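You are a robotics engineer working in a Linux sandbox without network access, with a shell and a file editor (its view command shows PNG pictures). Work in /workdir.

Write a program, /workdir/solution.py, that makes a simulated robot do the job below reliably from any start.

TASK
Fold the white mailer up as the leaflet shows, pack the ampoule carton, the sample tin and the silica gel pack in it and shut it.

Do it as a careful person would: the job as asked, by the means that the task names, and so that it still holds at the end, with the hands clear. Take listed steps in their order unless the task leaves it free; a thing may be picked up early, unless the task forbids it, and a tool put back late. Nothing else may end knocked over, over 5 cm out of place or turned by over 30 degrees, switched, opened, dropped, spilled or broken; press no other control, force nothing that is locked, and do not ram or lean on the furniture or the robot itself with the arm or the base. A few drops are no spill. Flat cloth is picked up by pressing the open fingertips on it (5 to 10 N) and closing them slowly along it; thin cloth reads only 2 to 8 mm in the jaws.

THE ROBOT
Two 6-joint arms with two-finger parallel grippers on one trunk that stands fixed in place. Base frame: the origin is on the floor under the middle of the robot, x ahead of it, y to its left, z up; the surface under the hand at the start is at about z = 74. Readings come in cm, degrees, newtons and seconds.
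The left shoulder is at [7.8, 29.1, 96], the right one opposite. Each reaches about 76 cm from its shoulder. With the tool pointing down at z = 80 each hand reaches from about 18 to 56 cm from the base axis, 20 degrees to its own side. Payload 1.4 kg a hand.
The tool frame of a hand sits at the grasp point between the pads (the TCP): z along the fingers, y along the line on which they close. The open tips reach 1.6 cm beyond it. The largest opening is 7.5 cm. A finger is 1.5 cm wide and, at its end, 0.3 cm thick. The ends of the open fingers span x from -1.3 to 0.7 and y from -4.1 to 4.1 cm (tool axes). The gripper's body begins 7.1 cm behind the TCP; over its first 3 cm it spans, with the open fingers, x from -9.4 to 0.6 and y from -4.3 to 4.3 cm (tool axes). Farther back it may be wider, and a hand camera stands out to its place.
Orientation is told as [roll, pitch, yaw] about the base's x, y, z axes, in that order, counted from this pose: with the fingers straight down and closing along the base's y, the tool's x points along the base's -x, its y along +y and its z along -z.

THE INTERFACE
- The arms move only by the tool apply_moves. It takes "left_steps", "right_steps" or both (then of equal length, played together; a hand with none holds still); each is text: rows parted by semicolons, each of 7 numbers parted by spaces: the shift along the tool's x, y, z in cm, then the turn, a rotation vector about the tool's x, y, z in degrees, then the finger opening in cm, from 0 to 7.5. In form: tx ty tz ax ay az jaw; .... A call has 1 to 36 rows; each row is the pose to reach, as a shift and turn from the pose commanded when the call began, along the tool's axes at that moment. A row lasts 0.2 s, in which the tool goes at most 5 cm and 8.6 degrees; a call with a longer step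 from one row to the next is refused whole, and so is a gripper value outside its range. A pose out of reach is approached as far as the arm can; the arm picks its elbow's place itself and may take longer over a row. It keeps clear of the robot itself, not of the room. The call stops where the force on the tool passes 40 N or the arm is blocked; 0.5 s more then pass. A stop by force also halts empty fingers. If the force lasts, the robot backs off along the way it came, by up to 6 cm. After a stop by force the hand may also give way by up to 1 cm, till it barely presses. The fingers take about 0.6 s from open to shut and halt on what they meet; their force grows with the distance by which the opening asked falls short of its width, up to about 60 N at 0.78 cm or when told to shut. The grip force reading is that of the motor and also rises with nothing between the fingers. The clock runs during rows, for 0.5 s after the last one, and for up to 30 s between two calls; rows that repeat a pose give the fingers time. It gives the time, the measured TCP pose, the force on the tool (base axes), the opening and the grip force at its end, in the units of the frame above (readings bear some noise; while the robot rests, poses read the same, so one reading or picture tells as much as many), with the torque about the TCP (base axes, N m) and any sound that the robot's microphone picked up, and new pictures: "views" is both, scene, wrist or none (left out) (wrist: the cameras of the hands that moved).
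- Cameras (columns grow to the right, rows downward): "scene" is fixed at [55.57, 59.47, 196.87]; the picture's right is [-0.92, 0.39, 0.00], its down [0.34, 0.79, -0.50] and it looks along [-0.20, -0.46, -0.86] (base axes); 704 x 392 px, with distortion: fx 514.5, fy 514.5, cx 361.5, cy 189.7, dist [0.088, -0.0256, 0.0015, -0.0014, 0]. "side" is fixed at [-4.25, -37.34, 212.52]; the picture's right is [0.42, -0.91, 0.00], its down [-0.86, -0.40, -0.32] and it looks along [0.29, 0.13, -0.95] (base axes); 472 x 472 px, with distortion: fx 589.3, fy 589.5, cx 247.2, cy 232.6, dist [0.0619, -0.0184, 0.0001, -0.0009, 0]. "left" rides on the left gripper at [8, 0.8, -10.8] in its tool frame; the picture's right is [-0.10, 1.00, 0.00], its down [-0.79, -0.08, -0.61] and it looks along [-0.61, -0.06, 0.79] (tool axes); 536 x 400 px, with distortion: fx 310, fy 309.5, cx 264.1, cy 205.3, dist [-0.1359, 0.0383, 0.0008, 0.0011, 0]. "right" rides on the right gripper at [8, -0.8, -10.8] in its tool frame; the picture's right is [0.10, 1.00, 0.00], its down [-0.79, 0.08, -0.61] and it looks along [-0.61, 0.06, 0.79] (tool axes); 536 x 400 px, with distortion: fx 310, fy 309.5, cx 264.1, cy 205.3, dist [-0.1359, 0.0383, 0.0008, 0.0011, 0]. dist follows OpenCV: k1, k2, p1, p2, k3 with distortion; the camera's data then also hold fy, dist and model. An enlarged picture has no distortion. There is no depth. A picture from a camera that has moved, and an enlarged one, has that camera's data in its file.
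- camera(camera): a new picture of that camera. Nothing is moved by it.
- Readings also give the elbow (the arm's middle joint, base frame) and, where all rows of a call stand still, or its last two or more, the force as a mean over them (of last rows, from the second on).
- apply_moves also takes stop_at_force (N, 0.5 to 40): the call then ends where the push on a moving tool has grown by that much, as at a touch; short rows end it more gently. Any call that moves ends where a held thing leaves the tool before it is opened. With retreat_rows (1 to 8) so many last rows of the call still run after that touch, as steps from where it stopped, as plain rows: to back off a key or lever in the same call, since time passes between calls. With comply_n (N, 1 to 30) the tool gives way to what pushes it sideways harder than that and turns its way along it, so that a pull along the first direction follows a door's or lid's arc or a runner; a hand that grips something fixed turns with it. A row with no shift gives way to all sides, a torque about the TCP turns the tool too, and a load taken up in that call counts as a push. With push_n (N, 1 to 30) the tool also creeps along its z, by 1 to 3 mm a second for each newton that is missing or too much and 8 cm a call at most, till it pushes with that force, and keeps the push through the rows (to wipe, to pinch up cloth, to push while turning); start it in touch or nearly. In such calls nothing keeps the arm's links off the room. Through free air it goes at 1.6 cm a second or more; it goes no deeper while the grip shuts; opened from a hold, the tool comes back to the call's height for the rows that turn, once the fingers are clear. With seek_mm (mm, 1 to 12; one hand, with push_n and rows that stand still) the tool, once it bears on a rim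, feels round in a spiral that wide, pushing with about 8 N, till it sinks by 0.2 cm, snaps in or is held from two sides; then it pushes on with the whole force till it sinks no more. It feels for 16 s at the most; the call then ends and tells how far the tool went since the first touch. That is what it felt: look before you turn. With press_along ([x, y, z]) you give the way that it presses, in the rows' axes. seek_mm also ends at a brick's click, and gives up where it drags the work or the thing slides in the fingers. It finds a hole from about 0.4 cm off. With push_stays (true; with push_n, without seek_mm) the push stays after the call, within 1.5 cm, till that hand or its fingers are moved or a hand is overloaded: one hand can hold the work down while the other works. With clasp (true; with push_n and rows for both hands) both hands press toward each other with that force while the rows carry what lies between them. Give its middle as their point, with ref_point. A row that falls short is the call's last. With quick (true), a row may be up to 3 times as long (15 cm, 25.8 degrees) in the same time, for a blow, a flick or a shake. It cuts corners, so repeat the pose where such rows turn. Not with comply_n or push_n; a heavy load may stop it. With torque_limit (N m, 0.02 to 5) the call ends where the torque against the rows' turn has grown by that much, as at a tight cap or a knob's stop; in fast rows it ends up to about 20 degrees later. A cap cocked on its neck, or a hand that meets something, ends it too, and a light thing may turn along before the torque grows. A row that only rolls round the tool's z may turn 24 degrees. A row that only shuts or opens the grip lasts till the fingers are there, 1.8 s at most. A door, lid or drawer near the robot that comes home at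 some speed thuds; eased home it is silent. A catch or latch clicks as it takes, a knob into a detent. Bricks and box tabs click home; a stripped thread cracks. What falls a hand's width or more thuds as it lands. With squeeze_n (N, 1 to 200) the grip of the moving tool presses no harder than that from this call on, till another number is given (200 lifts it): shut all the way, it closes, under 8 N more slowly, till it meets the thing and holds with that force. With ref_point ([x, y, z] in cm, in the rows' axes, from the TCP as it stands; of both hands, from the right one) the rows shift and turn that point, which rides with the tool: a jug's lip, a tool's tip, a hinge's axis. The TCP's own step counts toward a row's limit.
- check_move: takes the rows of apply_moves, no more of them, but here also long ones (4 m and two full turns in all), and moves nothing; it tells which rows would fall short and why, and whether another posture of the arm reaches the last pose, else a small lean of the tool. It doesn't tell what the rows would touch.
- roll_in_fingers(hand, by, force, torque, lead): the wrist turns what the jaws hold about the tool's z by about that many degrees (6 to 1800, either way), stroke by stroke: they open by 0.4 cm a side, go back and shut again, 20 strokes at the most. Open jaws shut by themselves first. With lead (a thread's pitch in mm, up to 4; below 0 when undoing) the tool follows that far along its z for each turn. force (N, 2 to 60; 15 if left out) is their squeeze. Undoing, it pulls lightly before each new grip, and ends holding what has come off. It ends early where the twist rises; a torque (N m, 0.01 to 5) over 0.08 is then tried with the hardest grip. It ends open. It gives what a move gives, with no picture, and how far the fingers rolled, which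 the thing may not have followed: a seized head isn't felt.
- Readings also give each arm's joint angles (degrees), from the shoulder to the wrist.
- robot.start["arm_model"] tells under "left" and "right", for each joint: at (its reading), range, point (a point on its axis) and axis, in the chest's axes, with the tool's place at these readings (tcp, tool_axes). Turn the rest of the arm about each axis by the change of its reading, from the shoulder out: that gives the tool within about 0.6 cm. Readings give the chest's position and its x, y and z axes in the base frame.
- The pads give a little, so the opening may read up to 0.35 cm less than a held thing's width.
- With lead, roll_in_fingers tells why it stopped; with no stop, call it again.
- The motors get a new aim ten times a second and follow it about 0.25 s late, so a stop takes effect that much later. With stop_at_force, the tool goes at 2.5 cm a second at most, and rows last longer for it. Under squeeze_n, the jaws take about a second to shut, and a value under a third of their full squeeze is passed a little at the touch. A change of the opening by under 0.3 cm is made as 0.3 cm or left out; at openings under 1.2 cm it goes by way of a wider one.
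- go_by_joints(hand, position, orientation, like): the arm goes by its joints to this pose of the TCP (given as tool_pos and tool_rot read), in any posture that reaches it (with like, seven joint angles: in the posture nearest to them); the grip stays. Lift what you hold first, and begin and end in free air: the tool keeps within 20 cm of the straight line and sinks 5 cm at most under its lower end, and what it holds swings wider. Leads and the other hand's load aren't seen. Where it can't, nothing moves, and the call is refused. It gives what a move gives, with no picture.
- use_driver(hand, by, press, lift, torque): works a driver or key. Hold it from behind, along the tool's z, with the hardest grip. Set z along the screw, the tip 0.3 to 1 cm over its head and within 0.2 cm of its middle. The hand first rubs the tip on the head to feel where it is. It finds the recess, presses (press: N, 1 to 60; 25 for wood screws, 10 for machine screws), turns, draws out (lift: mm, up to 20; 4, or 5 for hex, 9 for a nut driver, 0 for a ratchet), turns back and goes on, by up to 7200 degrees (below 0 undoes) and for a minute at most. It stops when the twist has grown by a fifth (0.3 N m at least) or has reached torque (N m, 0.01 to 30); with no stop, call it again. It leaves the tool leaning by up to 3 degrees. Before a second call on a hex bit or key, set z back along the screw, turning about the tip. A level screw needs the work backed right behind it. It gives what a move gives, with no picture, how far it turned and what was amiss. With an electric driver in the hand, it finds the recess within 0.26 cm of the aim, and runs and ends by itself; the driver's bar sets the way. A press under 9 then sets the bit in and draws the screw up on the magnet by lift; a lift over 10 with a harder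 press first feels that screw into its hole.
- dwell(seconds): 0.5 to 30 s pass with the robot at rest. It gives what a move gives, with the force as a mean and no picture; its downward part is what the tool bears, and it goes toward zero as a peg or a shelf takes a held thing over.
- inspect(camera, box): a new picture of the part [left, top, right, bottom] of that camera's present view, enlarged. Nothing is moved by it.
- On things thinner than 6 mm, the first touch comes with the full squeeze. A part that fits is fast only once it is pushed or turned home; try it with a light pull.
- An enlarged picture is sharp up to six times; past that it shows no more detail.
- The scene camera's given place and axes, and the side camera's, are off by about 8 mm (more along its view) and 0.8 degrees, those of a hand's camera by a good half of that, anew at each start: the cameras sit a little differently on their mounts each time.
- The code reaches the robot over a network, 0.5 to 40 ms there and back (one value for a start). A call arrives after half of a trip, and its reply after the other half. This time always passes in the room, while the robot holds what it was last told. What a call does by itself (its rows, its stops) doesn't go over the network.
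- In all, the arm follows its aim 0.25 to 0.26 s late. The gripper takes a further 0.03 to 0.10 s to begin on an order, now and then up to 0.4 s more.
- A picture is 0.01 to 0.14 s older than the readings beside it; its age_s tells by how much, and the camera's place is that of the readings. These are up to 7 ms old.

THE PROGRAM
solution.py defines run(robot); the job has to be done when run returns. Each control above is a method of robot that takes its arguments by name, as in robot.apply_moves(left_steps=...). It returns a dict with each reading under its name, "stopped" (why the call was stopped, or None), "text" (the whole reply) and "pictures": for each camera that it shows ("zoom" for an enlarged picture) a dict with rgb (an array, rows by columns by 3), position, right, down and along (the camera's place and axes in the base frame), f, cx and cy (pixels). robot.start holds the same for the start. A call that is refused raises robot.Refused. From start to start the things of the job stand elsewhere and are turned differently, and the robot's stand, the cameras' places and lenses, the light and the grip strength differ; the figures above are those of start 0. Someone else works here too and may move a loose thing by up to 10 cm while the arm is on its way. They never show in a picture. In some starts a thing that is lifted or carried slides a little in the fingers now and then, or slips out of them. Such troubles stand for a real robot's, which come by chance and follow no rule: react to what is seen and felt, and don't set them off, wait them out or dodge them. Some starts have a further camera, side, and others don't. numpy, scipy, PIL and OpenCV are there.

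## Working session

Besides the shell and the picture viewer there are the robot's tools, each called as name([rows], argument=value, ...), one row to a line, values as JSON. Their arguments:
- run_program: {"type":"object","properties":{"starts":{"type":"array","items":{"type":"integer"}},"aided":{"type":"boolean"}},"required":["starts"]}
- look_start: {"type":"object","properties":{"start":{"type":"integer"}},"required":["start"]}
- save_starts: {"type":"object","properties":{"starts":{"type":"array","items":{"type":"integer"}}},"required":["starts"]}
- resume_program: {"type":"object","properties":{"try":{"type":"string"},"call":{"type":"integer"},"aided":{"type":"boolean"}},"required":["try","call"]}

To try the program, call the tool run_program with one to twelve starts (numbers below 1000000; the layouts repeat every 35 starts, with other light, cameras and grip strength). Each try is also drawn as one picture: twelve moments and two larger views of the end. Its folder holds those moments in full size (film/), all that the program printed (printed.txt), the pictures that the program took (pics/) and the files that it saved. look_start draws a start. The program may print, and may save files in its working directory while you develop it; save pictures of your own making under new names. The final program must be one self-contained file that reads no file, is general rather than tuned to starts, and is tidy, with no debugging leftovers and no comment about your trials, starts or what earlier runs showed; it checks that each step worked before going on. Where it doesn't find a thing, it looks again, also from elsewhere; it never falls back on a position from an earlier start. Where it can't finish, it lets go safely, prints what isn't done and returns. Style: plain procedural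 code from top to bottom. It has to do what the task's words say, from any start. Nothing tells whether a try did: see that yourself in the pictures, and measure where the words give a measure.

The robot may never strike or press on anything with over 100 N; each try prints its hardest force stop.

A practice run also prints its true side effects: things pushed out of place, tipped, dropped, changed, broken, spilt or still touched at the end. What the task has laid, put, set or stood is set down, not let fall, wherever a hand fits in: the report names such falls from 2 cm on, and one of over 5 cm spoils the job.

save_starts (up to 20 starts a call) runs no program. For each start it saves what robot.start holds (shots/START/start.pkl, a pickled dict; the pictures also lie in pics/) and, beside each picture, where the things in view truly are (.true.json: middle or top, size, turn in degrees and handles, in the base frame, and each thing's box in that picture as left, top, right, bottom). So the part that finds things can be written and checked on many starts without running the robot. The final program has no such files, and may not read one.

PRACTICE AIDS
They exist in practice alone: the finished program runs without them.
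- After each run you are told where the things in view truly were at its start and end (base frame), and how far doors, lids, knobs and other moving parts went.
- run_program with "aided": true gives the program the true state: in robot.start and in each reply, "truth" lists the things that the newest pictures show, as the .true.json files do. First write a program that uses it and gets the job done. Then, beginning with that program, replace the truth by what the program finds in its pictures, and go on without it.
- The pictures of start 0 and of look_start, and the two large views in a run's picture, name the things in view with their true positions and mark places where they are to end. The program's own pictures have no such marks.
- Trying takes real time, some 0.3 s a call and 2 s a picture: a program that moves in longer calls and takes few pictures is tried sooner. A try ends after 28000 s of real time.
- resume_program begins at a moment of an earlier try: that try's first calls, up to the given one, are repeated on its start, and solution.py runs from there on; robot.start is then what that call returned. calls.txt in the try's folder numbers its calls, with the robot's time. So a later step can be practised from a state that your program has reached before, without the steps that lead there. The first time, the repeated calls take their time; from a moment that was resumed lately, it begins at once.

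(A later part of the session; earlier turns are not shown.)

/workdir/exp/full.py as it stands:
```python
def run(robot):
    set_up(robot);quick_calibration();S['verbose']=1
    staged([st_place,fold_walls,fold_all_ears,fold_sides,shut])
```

run_program(starts=[8,4,10,13,20,25,6,9], aided=true)

```text
start 8: the program ran to its end; ended at 26 s after 28 calls; force stops 0; side effects: none; picture: runs/097_start8/film.png
truly, at the start (base frame, cm): white mailer middle [42.6, -8.8, 74.1], turned -71.0 degrees; ampoule carton middle [59.3, 24.4, 74.8], turned 74.0 degrees; white mailer inside top [43.0, -8.7, 74.3], turned -71.0 degrees; sample tin middle [45.1, 20.1, 74.8], turned -27.0 degrees; silica gel pack middle [44.2, -42.7, 74.8], turned 162.0 degrees; white mailer front wall middle [34.0, -11.7, 74.1], turned to 0.0 degrees (shut 90.0, open 0.0); white mailer right front ear middle [37.8, -22.7, 74.1], turned to -0.0 degrees (shut 90.0, open 0.0); white mailer left front ear middle [30.3, -0.7, 74.1], turned to -0.0 degrees (shut 90.0, open 0.0); white mailer right outer wall middle [46.7, -20.7, 74.1], turned to -0.0 degrees (shut 90.0, open 0.0); white mailer left outer wall middle [38.5, 3.1, 74.1], turned to -0.0 degrees (shut 90.0, open 0.0); white mailer right wall top middle [47.8, -24.1, 74.1], turned to 0.0 degrees (shut 90.0, open 0.0); white mailer left wall top middle [37.4, 6.5, 74.1], turned to 0.0 degrees (shut 90.0, open 0.0); white mailer back wall middle [51.3, -5.8, 74.1], turned to -0.0 degrees (shut 90.0, open 0.0); white mailer right inner wall middle [49.0, -27.4, 74.1], turned to 0.0 degrees (shut 90.0, open 0.0); white mailer left inner wall middle [36.2, 9.9, 74.1], turned to 0.0 degrees (shut 90.0, open 0.0);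 white mailer right back ear middle [54.9, -16.9, 74.1], turned to 0.0 degrees (shut 90.0, open 0.0)
truly, at the end (base frame, cm): white mailer middle [42.6, -8.8, 74.1], turned -71.0 degrees; ampoule carton middle [59.3, 24.4, 74.8], turned 74.0 degrees; white mailer inside top [43.0, -8.7, 74.3], turned -71.0 degrees; sample tin middle [45.1, 20.1, 74.8], turned -27.0 degrees; silica gel pack middle [44.2, -42.7, 74.8], turned 162.0 degrees; white mailer left back ear middle [47.4, 5.1, 74.1], turned to 0.0 degrees (shut 90.0, open 0.0); white mailer left inner wall middle [36.2, 9.9, 74.1], turned to 0.0 degrees (shut 90.0, open 0.0); white mailer left lid wing middle [56.4, 7.1, 74.1], turned to 0.0 degrees (shut 90.0, open 0.0); white mailer left wall top middle [37.4, 6.5, 74.1], turned to 0.0 degrees (shut 90.0, open 0.0); white mailer right inner wall middle [49.0, -27.4, 74.1], turned to 0.0 degrees (shut 90.0, open 0.0); white mailer left outer wall middle [38.5, 3.1, 74.1], turned to -0.0 degrees (shut 90.0, open 0.0); white mailer right wall top middle [47.8, -24.1, 74.1], turned to 0.0 degrees (shut 90.0, open 0.0); leaflet middle [70.3, -44.2, 87.3], turned -79.0 degrees; white mailer right front ear middle [37.8, -22.7, 74.1], turned to -0.0 degrees (shut 90.0, open 0.0); white mailer right outer wall middle [46.7, -20.7, 74.1], turned to -0.0 degrees (shut 90.0, open 0.0); white mailer back wall middle [51.3, -5.8, 74.1], turned to -0.0 degrees (shut 90.0, open 0.0)
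truly, parts that move: white mailer front wall turns from 90 (shut) to 0 (open) degrees: 0 at the start, 0 to 0 on the way, 0 at the end; white mailer right front ear turns from 90 (shut) to 0 (open) degrees: -0 at the start, -0 to -0 on the way, -0 at the end; white mailer left front ear turns from 90 (shut) to 0 (open) degrees: -0 at the start, -0 to -0 on the way, -0 at the end; white mailer right outer wall turns from 90 (shut) to 0 (open) degrees: -0 at the start, -0 to -0 on the way, -0 at the end; white mailer left outer wall turns from 90 (shut) to 0 (open) degrees: -0 at the start, -0 to -0 on the way, -0 at the end; white mailer right wall top turns from 90 (shut) to 0 (open) degrees: 0 at the start, 0 to 0 on the way, 0 at the end; white mailer left wall top turns from 90 (shut) to 0 (open) degrees: 0 at the start, 0 to 0 on the way, 0 at the end; white mailer back wall turns from 90 (shut) to 0 (open) degrees: -0 at the start, -0 to -0 on the way, -0 at the end

start 4: the program ran to its end; ended at 26 s after 28 calls; force stops 0; side effects: none; picture: runs/097_start4/film.png
truly, at the start (base frame, cm): white mailer middle [31.0, 14.0, 74.1], turned -98.0 degrees; ampoule carton middle [34.2, 42.7, 74.8], turned -104.0 degrees; white mailer inside top [31.3, 13.9, 74.3], turned -98.0 degrees; sample tin middle [55.2, 39.4, 74.8], turned 9.0 degrees; silica gel pack middle [44.2, -21.0, 74.8], turned 21.0 degrees; white mailer right outer wall middle [29.1, 1.5, 74.1], turned to -0.0 degrees (shut 90.0, open 0.0); white mailer right wall top middle [28.6, -2.1, 74.1], turned to 0.0 degrees (shut 90.0, open 0.0); white mailer right front ear middle [20.3, 3.8, 74.1], turned to -0.0 degrees (shut 90.0, open 0.0); white mailer right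 inner wall middle [28.0, -5.5, 74.1], turned to 0.0 degrees (shut 90.0, open 0.0); white mailer right back ear middle [38.2, 1.1, 74.1], turned to 0.0 degrees (shut 90.0, open 0.0); white mailer front wall middle [21.9, 15.3, 74.1], turned to 0.0 degrees (shut 90.0, open 0.0); white mailer left inner wall middle [33.9, 33.5, 74.1], turned to 0.0 degrees (shut 90.0, open 0.0); white mailer back wall middle [40.0, 12.6, 74.1], turned to -0.0 degrees (shut 90.0, open 0.0); white mailer left wall top middle [33.3, 30.0, 74.1], turned to 0.0 degrees (shut 90.0, open 0.0); white mailer left outer wall middle [32.8, 26.4, 74.1], turned to -0.0 degrees (shut 90.0, open 0.0); white mailer left front ear middle [23.7, 26.8, 74.1], turned to -0.0 degrees (shut 90.0, open 0.0)
truly, at the end (base frame, cm): white mailer middle [31.0, 14.0, 74.1], turned -98.0 degrees; ampoule carton middle [34.2, 42.7, 74.8], turned -104.0 degrees; white mailer inside top [31.3, 13.9, 74.3], turned -98.0 degrees; sample tin middle [55.2, 39.4, 74.8], turned 9.0 degrees; silica gel pack middle [44.2, -21.0, 74.8], turned 21.0 degrees; leaflet middle [64.9, -30.9, 87.3], turned -92.0 degrees; white mailer right lid wing middle [47.4, 0.8, 74.1], turned to 0.0 degrees (shut 90.0, open 0.0); white mailer left lid wing middle [50.5, 21.8, 74.1], turned to 0.0 degrees (shut 90.0, open 0.0); white mailer right back ear middle [38.2, 1.1, 74.1], turned to 0.0 degrees (shut 90.0, open 0.0); white mailer right inner wall middle [28.0, -5.5, 74.1], turned to 0.0 degrees (shut 90.0, open 0.0); white mailer left back ear middle [41.6, 24.1, 74.1], turned to 0.0 degrees (shut 90.0, open 0.0); white mailer right wall top middle [28.6, -2.1, 74.1], turned to 0.0 degrees (shut 90.0, open 0.0); white mailer left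 inner wall middle [33.9, 33.5, 74.1], turned to 0.0 degrees (shut 90.0, open 0.0); white mailer left wall top middle [33.3, 30.0, 74.1], turned to 0.0 degrees (shut 90.0, open 0.0); white mailer right outer wall middle [29.1, 1.5, 74.1], turned to -0.0 degrees (shut 90.0, open 0.0); white mailer left outer wall middle [32.8, 26.4, 74.1], turned to -0.0 degrees (shut 90.0, open 0.0)
truly, parts that move: white mailer right outer wall turns from 90 (shut) to 0 (open) degrees: -0 at the start, -0 to -0 on the way, -0 at the end; white mailer right wall top turns from 90 (shut) to 0 (open) degrees: 0 at the start, 0 to 0 on the way, 0 at the end; white mailer right front ear turns from 90 (shut) to 0 (open) degrees: -0 at the start, -0 to -0 on the way, -0 at the end; white mailer right inner wall turns from 90 (shut) to 0 (open) degrees: 0 at the start, 0 to 0 on the way, 0 at the end; white mailer right back ear turns from 90 (shut) to 0 (open) degrees: 0 at the start, 0 to 0 on the way, 0 at the end; white mailer front wall turns from 90 (shut) to 0 (open) degrees: 0 at the start, 0 to 0 on the way, 0 at the end; white mailer left inner wall turns from 90 (shut) to 0 (open) degrees: 0 at the start, 0 to 0 on the way, 0 at the end; white mailer back wall turns from 90 (shut) to 0 (open) degrees: -0 at the start, -0 to -0 on the way, -0 at the end

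start 10: the program ran to its end; ended at 26 s after 28 calls; force stops 0; side effects: none; picture: runs/097_start10/film.png
truly, at the start (base frame, cm): white mailer middle [46.7, -12.4, 74.1], turned 138.0 degrees; ampoule carton middle [44.2, 25.3, 74.8], turned -15.0 degrees; white mailer inside top [46.5, -12.7, 74.3], turned 138.0 degrees; sample tin middle [53.2, 15.8, 74.8], turned -66.0 degrees; silica gel pack middle [50.9, -43.1, 74.8], turned 45.0 degrees; white mailer right inner wall middle [32.1, 0.8, 74.1], turned to 0.0 degrees (shut 90.0, open 0.0); white mailer back wall middle [40.6, -19.2, 74.1], turned to -0.0 degrees (shut 90.0, open 0.0); white mailer lid middle [34.6, -25.9, 74.1], turned to -0.0 degrees (shut 90.0, open 0.0); white mailer right back ear middle [32.1, -11.3, 74.1], turned to 0.0 degrees (shut 90.0, open 0.0); white mailer right lid wing middle [26.7, -18.8, 74.1], turned to 0.0 degrees (shut 90.0, open 0.0); white mailer right wall top middle [34.7, -1.6, 74.1], turned to -0.0 degrees (shut 90.0, open 0.0); white mailer right outer wall middle [37.4, -4.0, 74.1], turned to -0.0 degrees (shut 90.0, open 0.0); white mailer tuck flap middle [28.9, -32.3, 74.1], turned to -0.0 degrees (shut 90.0, open 0.0); white mailer left lid wing middle [42.5, -33.0, 74.1], turned to 0.0 degrees (shut 90.0, open 0.0); white mailer right front ear middle [44.1, 2.1, 74.1], turned to -0.0 degrees (shut 90.0, open 0.0); white mailer left back ear middle [49.4, -26.9, 74.1], turned to 0.0 degrees (shut 90.0, open 0.0)
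truly, at the end (base frame, cm): white mailer middle [46.7, -12.4, 74.1], turned 138.0 degrees; ampoule carton middle [44.2, 25.3, 74.8], turned -15.0 degrees; white mailer inside top [46.5, -12.7, 74.3], turned 138.0 degrees; sample tin middle [53.2, 15.8, 74.8], turned -66.0 degrees; silica gel pack middle [50.9, -43.1, 74.8], turned 45.0 degrees; white mailer left lid wing middle [42.5, -33.0, 74.1], turned to 0.0 degrees (shut 90.0, open 0.0); white mailer right front ear middle [44.1, 2.1, 74.1], turned to -0.0 degrees (shut 90.0, open 0.0); white mailer left back ear middle [49.4, -26.9, 74.1], turned to 0.0 degrees (shut 90.0, open 0.0); white mailer left inner wall middle [61.4, -25.6, 74.1], turned to 0.0 degrees (shut 90.0, open 0.0); leaflet middle [77.7, -45.8, 87.3], turned -89.0 degrees; white mailer front wall middle [52.8, -5.6, 74.1], turned to 0.0 degrees (shut 90.0, open 0.0); white mailer left wall top middle [58.8, -23.2, 74.1], turned to 0.0 degrees (shut 90.0, open 0.0); white mailer left outer wall middle [56.1, -20.8, 74.1], turned to -0.0 degrees (shut 90.0, open 0.0); white mailer lid middle [34.6, -25.9, 74.1], turned to -0.0 degrees (shut 90.0, open 0.0); white mailer right outer wall middle [37.4, -4.0, 74.1], turned to -0.0 degrees (shut 90.0, open 0.0); white mailer right wall top middle [34.7, -1.6, 74.1], turned to -0.0 degrees (shut 90.0, open 0.0)
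truly, parts that move: white mailer right inner wall turns from 90 (shut) to 0 (open) degrees: 0 at the start, 0 to 0 on the way, 0 at the end; white mailer back wall turns from 90 (shut) to 0 (open) degrees: -0 at the start, -0 to -0 on the way, -0 at the end; white mailer lid turns from 90 (shut) to 0 (open) degrees: -0 at the start, -0 to -0 on the way, -0 at the end; white mailer right back ear turns from 90 (shut) to 0 (open) degrees: 0 at the start, 0 to 0 on the way, 0 at the end; white mailer right lid wing turns from 90 (shut) to 0 (open) degrees: 0 at the start, 0 to 0 on the way, 0 at the end; white mailer right wall top turns from 90 (shut) to 0 (open) degrees: -0 at the start, -0 to -0 on the way, -0 at the end; white mailer right outer wall turns from 90 (shut) to 0 (open) degrees: -0 at the start, -0 to -0 on the way, -0 at the end; white mailer tuck flap turns from 90 (shut) to 0 (open) degrees: -0 at the start, -0 to -0 on the way, -0 at the end

start 13: the program ran to its end; ended at 25 s after 28 calls; force stops 0; side effects: none; picture: runs/097_start13/film.png
truly, at the start (base frame, cm): white mailer middle [55.9, -1.7, 74.1], turned 132.0 degrees; ampoule carton middle [34.7, 20.3, 74.8], turned 37.0 degrees; white mailer inside top [55.6, -2.0, 74.3], turned 132.0 degrees; sample tin middle [48.8, 30.4, 74.8], turned -175.0 degrees; silica gel pack middle [41.3, -37.9, 74.8], turned -25.0 degrees; white mailer tuck flap middle [36.1, -19.7, 74.1], turned to -0.0 degrees (shut 90.0, open 0.0); white mailer lid middle [42.5, -13.9, 74.1], turned to -0.0 degrees (shut 90.0, open 0.0); white mailer right inner wall middle [42.7, 12.9, 74.1], turned to 0.0 degrees (shut 90.0, open 0.0); white mailer right lid wing middle [35.3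, -6.1, 74.1], turned to 0.0 degrees (shut 90.0, open 0.0); white mailer right wall top middle [45.0, 10.3, 74.1], turned to 0.0 degrees (shut 90.0, open 0.0); white mailer left lid wing middle [49.6, -21.8, 74.1], turned to 0.0 degrees (shut 90.0, open 0.0); white mailer right back ear middle [41.4, 0.8, 74.1], turned to 0.0 degrees (shut 90.0, open 0.0); white mailer back wall middle [49.2, -7.9, 74.1], turned to -0.0 degrees (shut 90.0, open 0.0); white mailer right outer wall middle [47.5, 7.6, 74.1], turned to -0.0 degrees (shut 90.0, open 0.0); white mailer left back ear middle [57.1, -16.4, 74.1], turned to 0.0 degrees (shut 90.0, open 0.0); white mailer right front ear middle [54.8, 13.0, 74.1], turned to -0.0 degrees (shut 90.0, open 0.0)
truly, at the end (base frame, cm): white mailer middle [55.9, -1.7, 74.1], turned 132.0 degrees; ampoule carton middle [34.7, 20.3, 74.8], turned 37.0 degrees; white mailer inside top [55.6, -2.0, 74.3], turned 132.0 degrees; sample tin middle [48.8, 30.4, 74.8], turned -175.0 degrees; silica gel pack middle [41.3, -37.9, 74.8], turned -25.0 degrees; white mailer right front ear middle [54.8, 13.0, 74.1], turned to -0.0 degrees (shut 90.0, open 0.0); white mailer left lid wing middle [49.6, -21.8, 74.1], turned to 0.0 degrees (shut 90.0, open 0.0); white mailer right inner wall middle [42.7, 12.9, 74.1], turned to 0.0 degrees (shut 90.0, open 0.0); leaflet middle [67.0, -44.0, 87.3], turned -95.0 degrees; white mailer tuck flap middle [36.1, -19.7, 74.1], turned to -0.0 degrees (shut 90.0, open 0.0); white mailer right wall top middle [45.0, 10.3, 74.1], turned to 0.0 degrees (shut 90.0, open 0.0); white mailer right outer wall middle [47.5, 7.6, 74.1], turned to -0.0 degrees (shut 90.0, open 0.0); white mailer lid middle [42.5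, -13.9, 74.1], turned to -0.0 degrees (shut 90.0, open 0.0); white mailer left back ear middle [57.1, -16.4, 74.1], turned to 0.0 degrees (shut 90.0, open 0.0); white mailer front wall middle [62.7, 4.4, 74.1], turned to 0.0 degrees (shut 90.0, open 0.0); white mailer right back ear middle [41.4, 0.8, 74.1], turned to 0.0 degrees (shut 90.0, open 0.0)
truly, parts that move: white mailer tuck flap turns from 90 (shut) to 0 (open) degrees: -0 at the start, -0 to -0 on the way, -0 at the end; white mailer lid turns from 90 (shut) to 0 (open) degrees: -0 at the start, -0 to -0 on the way, -0 at the end; white mailer right inner wall turns from 90 (shut) to 0 (open) degrees: 0 at the start, 0 to 0 on the way, 0 at the end; white mailer right lid wing turns from 90 (shut) to 0 (open) degrees: 0 at the start, 0 to 0 on the way, 0 at the end; white mailer right wall top turns from 90 (shut) to 0 (open) degrees: 0 at the start, 0 to 0 on the way, 0 at the end; white mailer left lid wing turns from 90 (shut) to 0 (open) degrees: 0 at the start, 0 to 0 on the way, 0 at the end; white mailer right back ear turns from 90 (shut) to 0 (open) degrees: 0 at the start, 0 to 0 on the way, 0 at the end; white mailer back wall turns from 90 (shut) to 0 (open) degrees: -0 at the start, -0 to -0 on the way, -0 at the end

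start 20: the program ran to its end; ended at 25 s after 28 calls; force stops 0; side effects: none; picture: runs/097_start20/film.png
truly, at the start (base frame, cm): white mailer middle [36.0, -1.7, 74.1], turned 149.0 degrees; ampoule carton middle [27.8, 20.6, 74.8], turned 22.0 degrees; white mailer inside top [35.8, -2.0, 74.3], turned 149.0 degrees; sample tin middle [45.9, 20.2, 74.8], turned -93.0 degrees; silica gel pack middle [35.0, -31.9, 74.8], turned 157.0 degrees; white mailer left lid wing middle [35.6, -22.7, 74.1], turned to 0.0 degrees (shut 90.0, open 0.0); white mailer left back ear middle [41.2, -15.4, 74.1], turned to 0.0 degrees (shut 90.0, open 0.0); white mailer right front ear middle [30.8, 12.1, 74.1], turned to -0.0 degrees (shut 90.0, open 0.0); white mailer lid middle [26.6, -17.2, 74.1], turned to -0.0 degrees (shut 90.0, open 0.0); white mailer front wall middle [40.8, 6.1, 74.1], turned to 0.0 degrees (shut 90.0, open 0.0); white mailer back wall middle [31.2, -9.5, 74.1], turned to -0.0 degrees (shut 90.0, open 0.0); white mailer left outer wall middle [46.8, -8.3, 74.1], turned to -0.0 degrees (shut 90.0, open 0.0); white mailer left wall top middle [49.8, -10.1, 74.1], turned to 0.0 degrees (shut 90.0, open 0.0); white mailer right outer wall middle [25.3, 4.9, 74.1], turned to -0.0 degrees (shut 90.0, open 0.0); white mailer tuck flap middle [22.1, -24.5, 74.1], turned to -0.0 degrees (shut 90.0, open 0.0); white mailer right wall top middle [22.2, 6.8, 74.1], turned to -0.0 degrees (shut 90.0, open 0.0)
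truly, at the end (base frame, cm): white mailer middle [36.0, -1.7, 74.1], turned 149.0 degrees; ampoule carton middle [27.8, 20.6, 74.8], turned 22.0 degrees; white mailer inside top [35.8, -2.0, 74.3], turned 149.0 degrees; sample tin middle [45.9, 20.2, 74.8], turned -93.0 degrees; silica gel pack middle [35.0, -31.9, 74.8], turned 157.0 degrees; white mailer left lid wing middle [35.6, -22.7, 74.1], turned to 0.0 degrees (shut 90.0, open 0.0); white mailer front wall middle [40.8, 6.1, 74.1], turned to 0.0 degrees (shut 90.0, open 0.0); white mailer tuck flap middle [22.1, -24.5, 74.1], turned to -0.0 degrees (shut 90.0, open 0.0); white mailer left back ear middle [41.2, -15.4, 74.1], turned to 0.0 degrees (shut 90.0, open 0.0); white mailer lid middle [26.6, -17.2, 74.1], turned to -0.0 degrees (shut 90.0, open 0.0); white mailer right front ear middle [30.8, 12.1, 74.1], turned to -0.0 degrees (shut 90.0, open 0.0); white mailer left front ear middle [50.7, -0.1, 74.1], turned to -0.0 degrees (shut 90.0, open 0.0); white mailer back wall middle [31.2, -9.5, 74.1], turned to -0.0 degrees (shut 90.0, open 0.0); white mailer left wall top middle [49.8, -10.1, 74.1], turned to 0.0 degrees (shut 90.0, open 0.0); white mailer left inner wall middle [52.8, -12.0, 74.1], turned to 0.0 degrees (shut 90.0, open 0.0); white mailer left outer wall middle [46.8, -8.3, 74.1], turned to -0.0 degrees (shut 90.0, open 0.0)
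truly, parts that move: white mailer left lid wing turns from 90 (shut) to 0 (open) degrees: 0 at the start, 0 to 0 on the way, 0 at the end; white mailer left back ear turns from 90 (shut) to 0 (open) degrees: 0 at the start, 0 to 0 on the way, 0 at the end; white mailer right front ear turns from 90 (shut) to 0 (open) degrees: -0 at the start, -0 to -0 on the way, -0 at the end; white mailer lid turns from 90 (shut) to 0 (open) degrees: -0 at the start, -0 to -0 on the way, -0 at the end; white mailer front wall turns from 90 (shut) to 0 (open) degrees: 0 at the start, 0 to 0 on the way, 0 at the end; white mailer back wall turns from 90 (shut) to 0 (open) degrees: -0 at the start, -0 to -0 on the way, -0 at the end; white mailer left outer wall turns from 90 (shut) to 0 (open) degrees: -0 at the start, -0 to -0 on the way, -0 at the end; white mailer left wall top turns from 90 (shut) to 0 (open) degrees: 0 at the start, 0 to 0 on the way, 0 at the end

start 25: the program ran to its end; ended at 26 s after 28 calls; force stops 0; side effects: none; picture: runs/097_start25/film.png
truly, at the start (base frame, cm): white mailer middle [46.9, -21.2, 74.1], turned 24.0 degrees; ampoule carton middle [39.9, 20.7, 74.8], turned -72.0 degrees; white mailer inside top [46.8, -20.9, 74.3], turned 24.0 degrees; sample tin middle [61.3, 12.8, 74.8], turned -176.0 degrees; silica gel pack middle [45.4, -44.6, 74.8], turned -121.0 degrees; white mailer left wall top middle [32.1, -27.7, 74.1], turned to 0.0 degrees (shut 90.0, open 0.0); white mailer left inner wall middle [28.9, -29.1, 74.1], turned to 0.0 degrees (shut 90.0, open 0.0); white mailer left outer wall middle [35.4, -26.3, 74.1], turned to -0.0 degrees (shut 90.0, open 0.0); white mailer tuck flap middle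 [36.2, 3.3, 74.1], turned to -0.0 degrees (shut 90.0, open 0.0); white mailer left lid wing middle [29.9, -8.8, 74.1], turned to 0.0 degrees (shut 90.0, open 0.0); white mailer left front ear middle [39.9, -34.2, 74.1], turned to -0.0 degrees (shut 90.0, open 0.0); white mailer left back ear middle [32.7, -17.6, 74.1], turned to 0.0 degrees (shut 90.0, open 0.0); white mailer lid middle [39.7, -4.6, 74.1], turned to -0.0 degrees (shut 90.0, open 0.0); white mailer front wall middle [50.6, -29.6, 74.1], turned to 0.0 degrees (shut 90.0, open 0.0); white mailer back wall middle [43.3, -12.8, 74.1], turned to -0.0 degrees (shut 90.0, open 0.0); white mailer right lid wing middle [49.4, -0.3, 74.1], turned to 0.0 degrees (shut 90.0, open 0.0)
truly, at the end (base frame, cm): white mailer middle [46.9, -21.2, 74.1], turned 24.0 degrees; ampoule carton middle [39.9, 20.7, 74.8], turned -72.0 degrees; white mailer inside top [46.8, -20.9, 74.3], turned 24.0 degrees; sample tin middle [61.3, 12.8, 74.8], turned -176.0 degrees; silica gel pack middle [45.4, -44.6, 74.8], turned -121.0 degrees; white mailer left front ear middle [39.9, -34.2, 74.1], turned to -0.0 degrees (shut 90.0, open 0.0); white mailer front wall middle [50.6, -29.6, 74.1], turned to 0.0 degrees (shut 90.0, open 0.0); white mailer right lid wing middle [49.4, -0.3, 74.1], turned to 0.0 degrees (shut 90.0, open 0.0); leaflet middle [71.5, -50.6, 87.3], turned -94.0 degrees; white mailer left outer wall middle [35.4, -26.3, 74.1], turned to -0.0 degrees (shut 90.0, open 0.0); white mailer tuck flap middle [36.2, 3.3, 74.1], turned to -0.0 degrees (shut 90.0, open 0.0); white mailer left wall top middle [32.1, -27.7, 74.1], turned to 0.0 degrees (shut 90.0, open 0.0); white mailer right back ear middle [54.0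, -8.3, 74.1], turned to 0.0 degrees (shut 90.0, open 0.0); white mailer left inner wall middle [28.9, -29.1, 74.1], turned to 0.0 degrees (shut 90.0, open 0.0); white mailer right front ear middle [61.2, -24.8, 74.1], turned to -0.0 degrees (shut 90.0, open 0.0); white mailer lid middle [39.7, -4.6, 74.1], turned to -0.0 degrees (shut 90.0, open 0.0)
truly, parts that move: white mailer left wall top turns from 90 (shut) to 0 (open) degrees: 0 at the start, 0 to 0 on the way, 0 at the end; white mailer left inner wall turns from 90 (shut) to 0 (open) degrees: 0 at the start, 0 to 0 on the way, 0 at the end; white mailer left outer wall turns from 90 (shut) to 0 (open) degrees: -0 at the start, -0 to -0 on the way, -0 at the end; white mailer tuck flap turns from 90 (shut) to 0 (open) degrees: -0 at the start, -0 to -0 on the way, -0 at the end; white mailer left lid wing turns from 90 (shut) to 0 (open) degrees: 0 at the start, 0 to 0 on the way, 0 at the end; white mailer left front ear turns from 90 (shut) to 0 (open) degrees: -0 at the start, -0 to -0 on the way, -0 at the end; white mailer left back ear turns from 90 (shut) to 0 (open) degrees: 0 at the start, 0 to 0 on the way, 0 at the end; white mailer lid turns from 90 (shut) to 0 (open) degrees: -0 at the start, -0 to -0 on the way, -0 at the end

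start 6: the program ran to its end; ended at 25 s after 28 calls; force stops 0; side effects: none; picture: runs/097_start6/film.png
truly, at the start (base frame, cm): white mailer middle [33.2, 6.2, 74.1], turned -159.0 degrees; ampoule carton middle [25.1, 27.0, 74.8], turned -23.0 degrees; white mailer inside top [33.3, 5.8, 74.3], turned -159.0 degrees; sample tin middle [52.0, 25.6, 74.8], turned -148.0 degrees; silica gel pack middle [26.7, -29.8, 74.8], turned -104.0 degrees; white mailer left front ear middle [40.7, 18.8, 74.1], turned to -0.0 degrees (shut 90.0, open 0.0); white mailer right lid wing middle [29.9, -14.6, 74.1], turned to 0.0 degrees (shut 90.0, open 0.0); white mailer right back ear middle [25.6, -6.4, 74.1], turned to 0.0 degrees (shut 90.0, open 0.0); white mailer lid middle [39.7, -10.8, 74.1], turned to -0.0 degrees (shut 90.0, open 0.0); white mailer back wall middle [36.5, -2.4, 74.1], turned to -0.0 degrees (shut 90.0, open 0.0); white mailer front wall middle [29.9, 14.7, 74.1], turned to 0.0 degrees (shut 90.0, open 0.0); white mailer left outer wall middle [44.9, 10.7, 74.1], turned to -0.0 degrees (shut 90.0, open 0.0); white mailer left wall top middle [48.3, 12.0, 74.1], turned to 0.0 degrees (shut 90.0, open 0.0); white mailer tuck flap middle [42.9, -18.8, 74.1], turned to -0.0 degrees (shut 90.0, open 0.0); white mailer right outer wall middle [21.4, 1.6, 74.1], turned to -0.0 degrees (shut 90.0, open 0.0); white mailer left inner wall middle [51.5, 13.3, 74.1], turned to 0.0 degrees (shut 90.0, open 0.0)
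truly, at the end (base frame, cm): white mailer middle [33.2, 6.2, 74.1], turned -159.0 degrees; ampoule carton middle [25.1, 27.0, 74.8], turned -23.0 degrees; white mailer inside top [33.3, 5.8, 74.3], turned -159.0 degrees; sample tin middle [52.0, 25.6, 74.8], turned -148.0 degrees; silica gel pack middle [26.7, -29.8, 74.8], turned -104.0 degrees; white mailer left inner wall middle [51.5, 13.3, 74.1], turned to 0.0 degrees (shut 90.0, open 0.0); white mailer left wall top middle [48.3, 12.0, 74.1], turned to 0.0 degrees (shut 90.0, open 0.0); white mailer left front ear middle [40.7, 18.8, 74.1], turned to -0.0 degrees (shut 90.0, open 0.0); white mailer right lid wing middle [29.9, -14.6, 74.1], turned to 0.0 degrees (shut 90.0, open 0.0); white mailer left outer wall middle [44.9, 10.7, 74.1], turned to -0.0 degrees (shut 90.0, open 0.0); white mailer tuck flap middle [42.9, -18.8, 74.1], turned to -0.0 degrees (shut 90.0, open 0.0); white mailer lid middle [39.7, -10.8, 74.1], turned to -0.0 degrees (shut 90.0, open 0.0); white mailer right back ear middle [25.6, -6.4, 74.1], turned to 0.0 degrees (shut 90.0, open 0.0); white mailer left back ear middle [47.3, 2.0, 74.1], turned to 0.0 degrees (shut 90.0, open 0.0); white mailer front wall middle [29.9, 14.7, 74.1], turned to 0.0 degrees (shut 90.0, open 0.0); leaflet middle [59.1, -35.3, 87.3], turned -100.0 degrees
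truly, parts that move: white mailer left front ear turns from 90 (shut) to 0 (open) degrees: -0 at the start, -0 to -0 on the way, -0 at the end; white mailer right lid wing turns from 90 (shut) to 0 (open) degrees: 0 at the start, 0 to 0 on the way, 0 at the end; white mailer right back ear turns from 90 (shut) to 0 (open) degrees: 0 at the start, 0 to 0 on the way, 0 at the end; white mailer lid turns from 90 (shut) to 0 (open) degrees: -0 at the start, -0 to -0 on the way, -0 at the end; white mailer back wall turns from 90 (shut) to 0 (open) degrees: -0 at the start, -0 to -0 on the way, -0 at the end; white mailer front wall turns from 90 (shut) to 0 (open) degrees: 0 at the start, 0 to 0 on the way, 0 at the end; white mailer left outer wall turns from 90 (shut) to 0 (open) degrees: -0 at the start, -0 to -0 on the way, -0 at the end; white mailer left wall top turns from 90 (shut) to 0 (open) degrees: 0 at the start, 0 to 0 on the way, 0 at the end

start 9: the program ran to its end; ended at 26 s after 28 calls; force stops 0; side effects: none; picture: runs/097_start9/film.png
truly, at the start (base frame, cm): white mailer middle [36.5, 11.2, 74.1], turned -101.0 degrees; ampoule carton middle [66.8, 21.1, 74.8], turned -53.0 degrees; white mailer inside top [36.9, 11.2, 74.3], turned -101.0 degrees; sample tin middle [44.6, 40.7, 74.8], turned -179.0 degrees; silica gel pack middle [34.1, -19.3, 74.8], turned 119.0 degrees; white mailer right inner wall middle [32.7, -8.1, 74.1], turned to 0.0 degrees (shut 90.0, open 0.0); white mailer right wall top middle [33.4, -4.6, 74.1], turned to 0.0 degrees (shut 90.0, open 0.0); white mailer right front ear middle [25.4, 1.6, 74.1], turned to -0.0 degrees (shut 90.0, open 0.0); white mailer right outer wall middle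 [34.1, -1.1, 74.1], turned to -0.0 degrees (shut 90.0, open 0.0); white mailer left front ear middle [30.0, 24.4, 74.1], turned to -0.0 degrees (shut 90.0, open 0.0); white mailer left outer wall middle [39.0, 23.6, 74.1], turned to -0.0 degrees (shut 90.0, open 0.0); white mailer left wall top middle [39.7, 27.1, 74.1], turned to 0.0 degrees (shut 90.0, open 0.0); white mailer left inner wall middle [40.4, 30.6, 74.1], turned to 0.0 degrees (shut 90.0, open 0.0); white mailer front wall middle [27.6, 13.0, 74.1], turned to 0.0 degrees (shut 90.0, open 0.0); white mailer right back ear middle [43.1, -1.9, 74.1], turned to 0.0 degrees (shut 90.0, open 0.0); white mailer left back ear middle [47.7, 20.9, 74.1], turned to 0.0 degrees (shut 90.0, open 0.0)
truly, at the end (base frame, cm): white mailer middle [36.5, 11.2, 74.1], turned -101.0 degrees; ampoule carton middle [66.8, 21.1, 74.8], turned -53.0 degrees; white mailer inside top [36.9, 11.2, 74.3], turned -101.0 degrees; sample tin middle [44.6, 40.7, 74.8], turned -179.0 degrees; silica gel pack middle [34.1, -19.3, 74.8], turned 119.0 degrees; white mailer right inner wall middle [32.7, -8.1, 74.1], turned to 0.0 degrees (shut 90.0, open 0.0); white mailer left inner wall middle [40.4, 30.6, 74.1], turned to 0.0 degrees (shut 90.0, open 0.0); white mailer right wall top middle [33.4, -4.6, 74.1], turned to 0.0 degrees (shut 90.0, open 0.0); white mailer left wall top middle [39.7, 27.1, 74.1], turned to 0.0 degrees (shut 90.0, open 0.0); white mailer right outer wall middle [34.1, -1.1, 74.1], turned to -0.0 degrees (shut 90.0, open 0.0); white mailer right back ear middle [43.1, -1.9, 74.1], turned to 0.0 degrees (shut 90.0, open 0.0); white mailer left outer wall middle [39.0, 23.6, 74.1], turned to -0.0 degrees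 (shut 90.0, open 0.0); white mailer left back ear middle [47.7, 20.9, 74.1], turned to 0.0 degrees (shut 90.0, open 0.0); white mailer right front ear middle [25.4, 1.6, 74.1], turned to -0.0 degrees (shut 90.0, open 0.0); white mailer right lid wing middle [52.3, -2.7, 74.1], turned to 0.0 degrees (shut 90.0, open 0.0); white mailer left front ear middle [30.0, 24.4, 74.1], turned to -0.0 degrees (shut 90.0, open 0.0)
truly, parts that move: white mailer right inner wall turns from 90 (shut) to 0 (open) degrees: 0 at the start, 0 to 0 on the way, 0 at the end; white mailer right wall top turns from 90 (shut) to 0 (open) degrees: 0 at the start, 0 to 0 on the way, 0 at the end; white mailer right front ear turns from 90 (shut) to 0 (open) degrees: -0 at the start, -0 to -0 on the way, -0 at the end; white mailer right outer wall turns from 90 (shut) to 0 (open) degrees: -0 at the start, -0 to -0 on the way, -0 at the end; white mailer left front ear turns from 90 (shut) to 0 (open) degrees: -0 at the start, -0 to -0 on the way, -0 at the end; white mailer left outer wall turns from 90 (shut) to 0 (open) degrees: -0 at the start, -0 to -0 on the way, -0 at the end; white mailer left wall top turns from 90 (shut) to 0 (open) degrees: 0 at the start, 0 to 0 on the way, 0 at the end; white mailer left inner wall turns from 90 (shut) to 0 (open) degrees: 0 at the start, 0 to 0 on the way, 0 at the end
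```

```bash
cd /workdir; ls; wc -l src/*.py exp/common.py exp/mech.py exp/full.py; cat src/ORDER; cat src/head.py src/model.py
```

```text
build.py
exp
pics
runs
shots
solution.py
src
start0
tmp
tools
  233 src/arm.py
  119 src/calib.py
  299 src/fold.py
   49 src/head.py
  137 src/lid.py
   59 src/model.py
   49 src/steps.py
  262 src/survey.py
  154 src/touch.py
   80 src/vision.py
   94 exp/common.py
   50 exp/mech.py
    3 exp/full.py
 1588 total
head model arm vision calib touch survey fold lid steps
"""Fold the white mailer, pack the carton, the tin and the gel pack in it and shut it.

Lengths are in cm and angles in degrees unless a name says otherwise."""
import re

import cv2
import numpy as np
from scipy.ndimage import map_coordinates
from scipy.spatial.transform import Rotation

HANDS = ("left", "right")
S = {}


class Trouble(Exception):
    """A step did not work and cannot be made good."""


def turn(axis, degrees):
    """The rotation about a unit axis."""
    x, y, z = axis
    k = np.array([[0, -z, y], [z, 0, -x], [-y, x, 0.0]])
    a = np.radians(degrees)
    return np.eye(3) + np.sin(a) * k + (1 - np.cos(a)) * (k @ k)


def from_vector(degrees):
    size = np.linalg.norm(degrees)
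    return turn(np.asarray(degrees) / size, size) if size > 1e-12 else np.eye(3)


def to_vector(rot):
    return np.degrees(Rotation.from_matrix(rot).as_rotvec())


def unit(v):
    v = np.asarray(v, float)
    return v / np.linalg.norm(v, axis=-1, keepdims=True)


def wrap(degrees):
    return (degrees + 180) % 360 - 180


def cross(a, b):
    return a[..., [1, 2, 0]] * b[..., [2, 0, 1]] - a[..., [2, 0, 1]] * b[..., [1, 2, 0]]


X, Y, Z = np.eye(3)
# ---------------------------------------------------------------- the mailer's shape
TABLE = 74.0
CARD = 0.25


def mirrored(outline):
    return [(-x, y) for x, y in outline]


def flipped(outline):
    return [(x, -y) for x, y in outline]


def make_panels():
    """Name -> (parent, point on the crease, crease direction, outline), all as on the flat blank.

    x runs to the mailer's right and y toward its lid. A positive angle folds a panel up."""
    ear = [(9.0, 6.15), (14.2, 6.25), (14.55, 6.65), (14.55, 10.6), (12.05, 12.0), (9.0, 12.25)]
    wall = [(9.32, -6.05), (15.83, -6.05), (15.83, 6.05), (9.32, 6.05)]
    top = [(15.83, -5.7), (16.5, -5.7), (16.5, 5.7), (15.83, 5.7)]
    inner = [(16.5, -5.68), (22.92, -5.37), (22.92, 5.37), (16.5, 5.68)]
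    wing = [(8.21, 12.65), (9.8, 13.1), (11.2, 14.1), (12.6, 15.7), (13.88, 17.7), (13.88, 21.45), (8.21, 23.4)]
    tuck = [(7.83, 23.84), (7.83, 27.8), (7.25, 29.1), (5.9, 29.7)]
    notch = [(1.0, -12.42), (0.7, -11.7), (0.0, -11.42), (-0.7, -11.7), (-1.0, -12.42)]
    panels = {
        "base": (None, (0, -5.9), (1, 0), [(-9.32, -5.9), (9.32, -5.9), (9.32, 5.9), (-9.32, 5.9)]),
        "front": ("base", (0, -5.9), (-1, 0), [(-9.0, -12.42), (-9.0, -5.9), (9.0, -5.9), (9.0, -12.42)] + notch),
        "back": ("base", (0, 5.9), (1, 0), [(-9.0, 5.9), (9.0, 5.9), (9.0, 12.4), (-9.0, 12.4)]),
        "lid": ("back", (0, 12.4), (1, 0), [(-8.21, 12.4), (8.21, 12.4), (8.21, 23.84), (-8.21, 23.84)]),
        "tuck": ("lid", (0, 23.84), (1, 0), tuck + mirrored(tuck)[::-1]),
    }
    for name, s in (("R", 1), ("L", -1)):
        side = list if s > 0 else mirrored
        panels["front ear " + name] = ("front", (9.0 * s, 0), (0, -s), side(flipped(ear)))
        panels["back ear " + name] = ("back", (9.0 * s, 0), (0, -s), side(ear))
        panels["wall " + name] = ("base", (9.32 * s, 0), (0, -s), side(wall))
        panels["top " + name] = ("wall " + name, (15.83 * s, 0), (0, -s), side(top))
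        panels["inner " + name] = ("top " + name, (16.5 * s, 0), (0, -s), side(inner))
        panels["wing " + name] = ("lid", (8.21 * s, 0), (0, -s), side(wing))
    return panels


PANELS = make_panels()


def panel_frames(angles):
    """Name -> (rotation, shift) that take a panel from the flat blank to its place when the creases have these angles."""
    frames = {}
    for name, (parent, point, direction, _) in PANELS.items():
        rot, shift = frames.get(parent, (np.eye(3), np.zeros(3)))
        bend, point = turn((*direction, 0), angles.get(name, 0)), np.array([*point, CARD / 2])
        frames[name] = (rot @ bend, shift + rot @ (point - bend @ point))
    return frames


def on_panel(name, angles, x, y, off=0.0):
    """Where a point of a panel is in the mailer's frame; off leads from the card's middle to its inner face."""
    rot, shift = panel_frames(angles)[name]
    return rot @ (x, y, CARD / 2 + off) + shift
```

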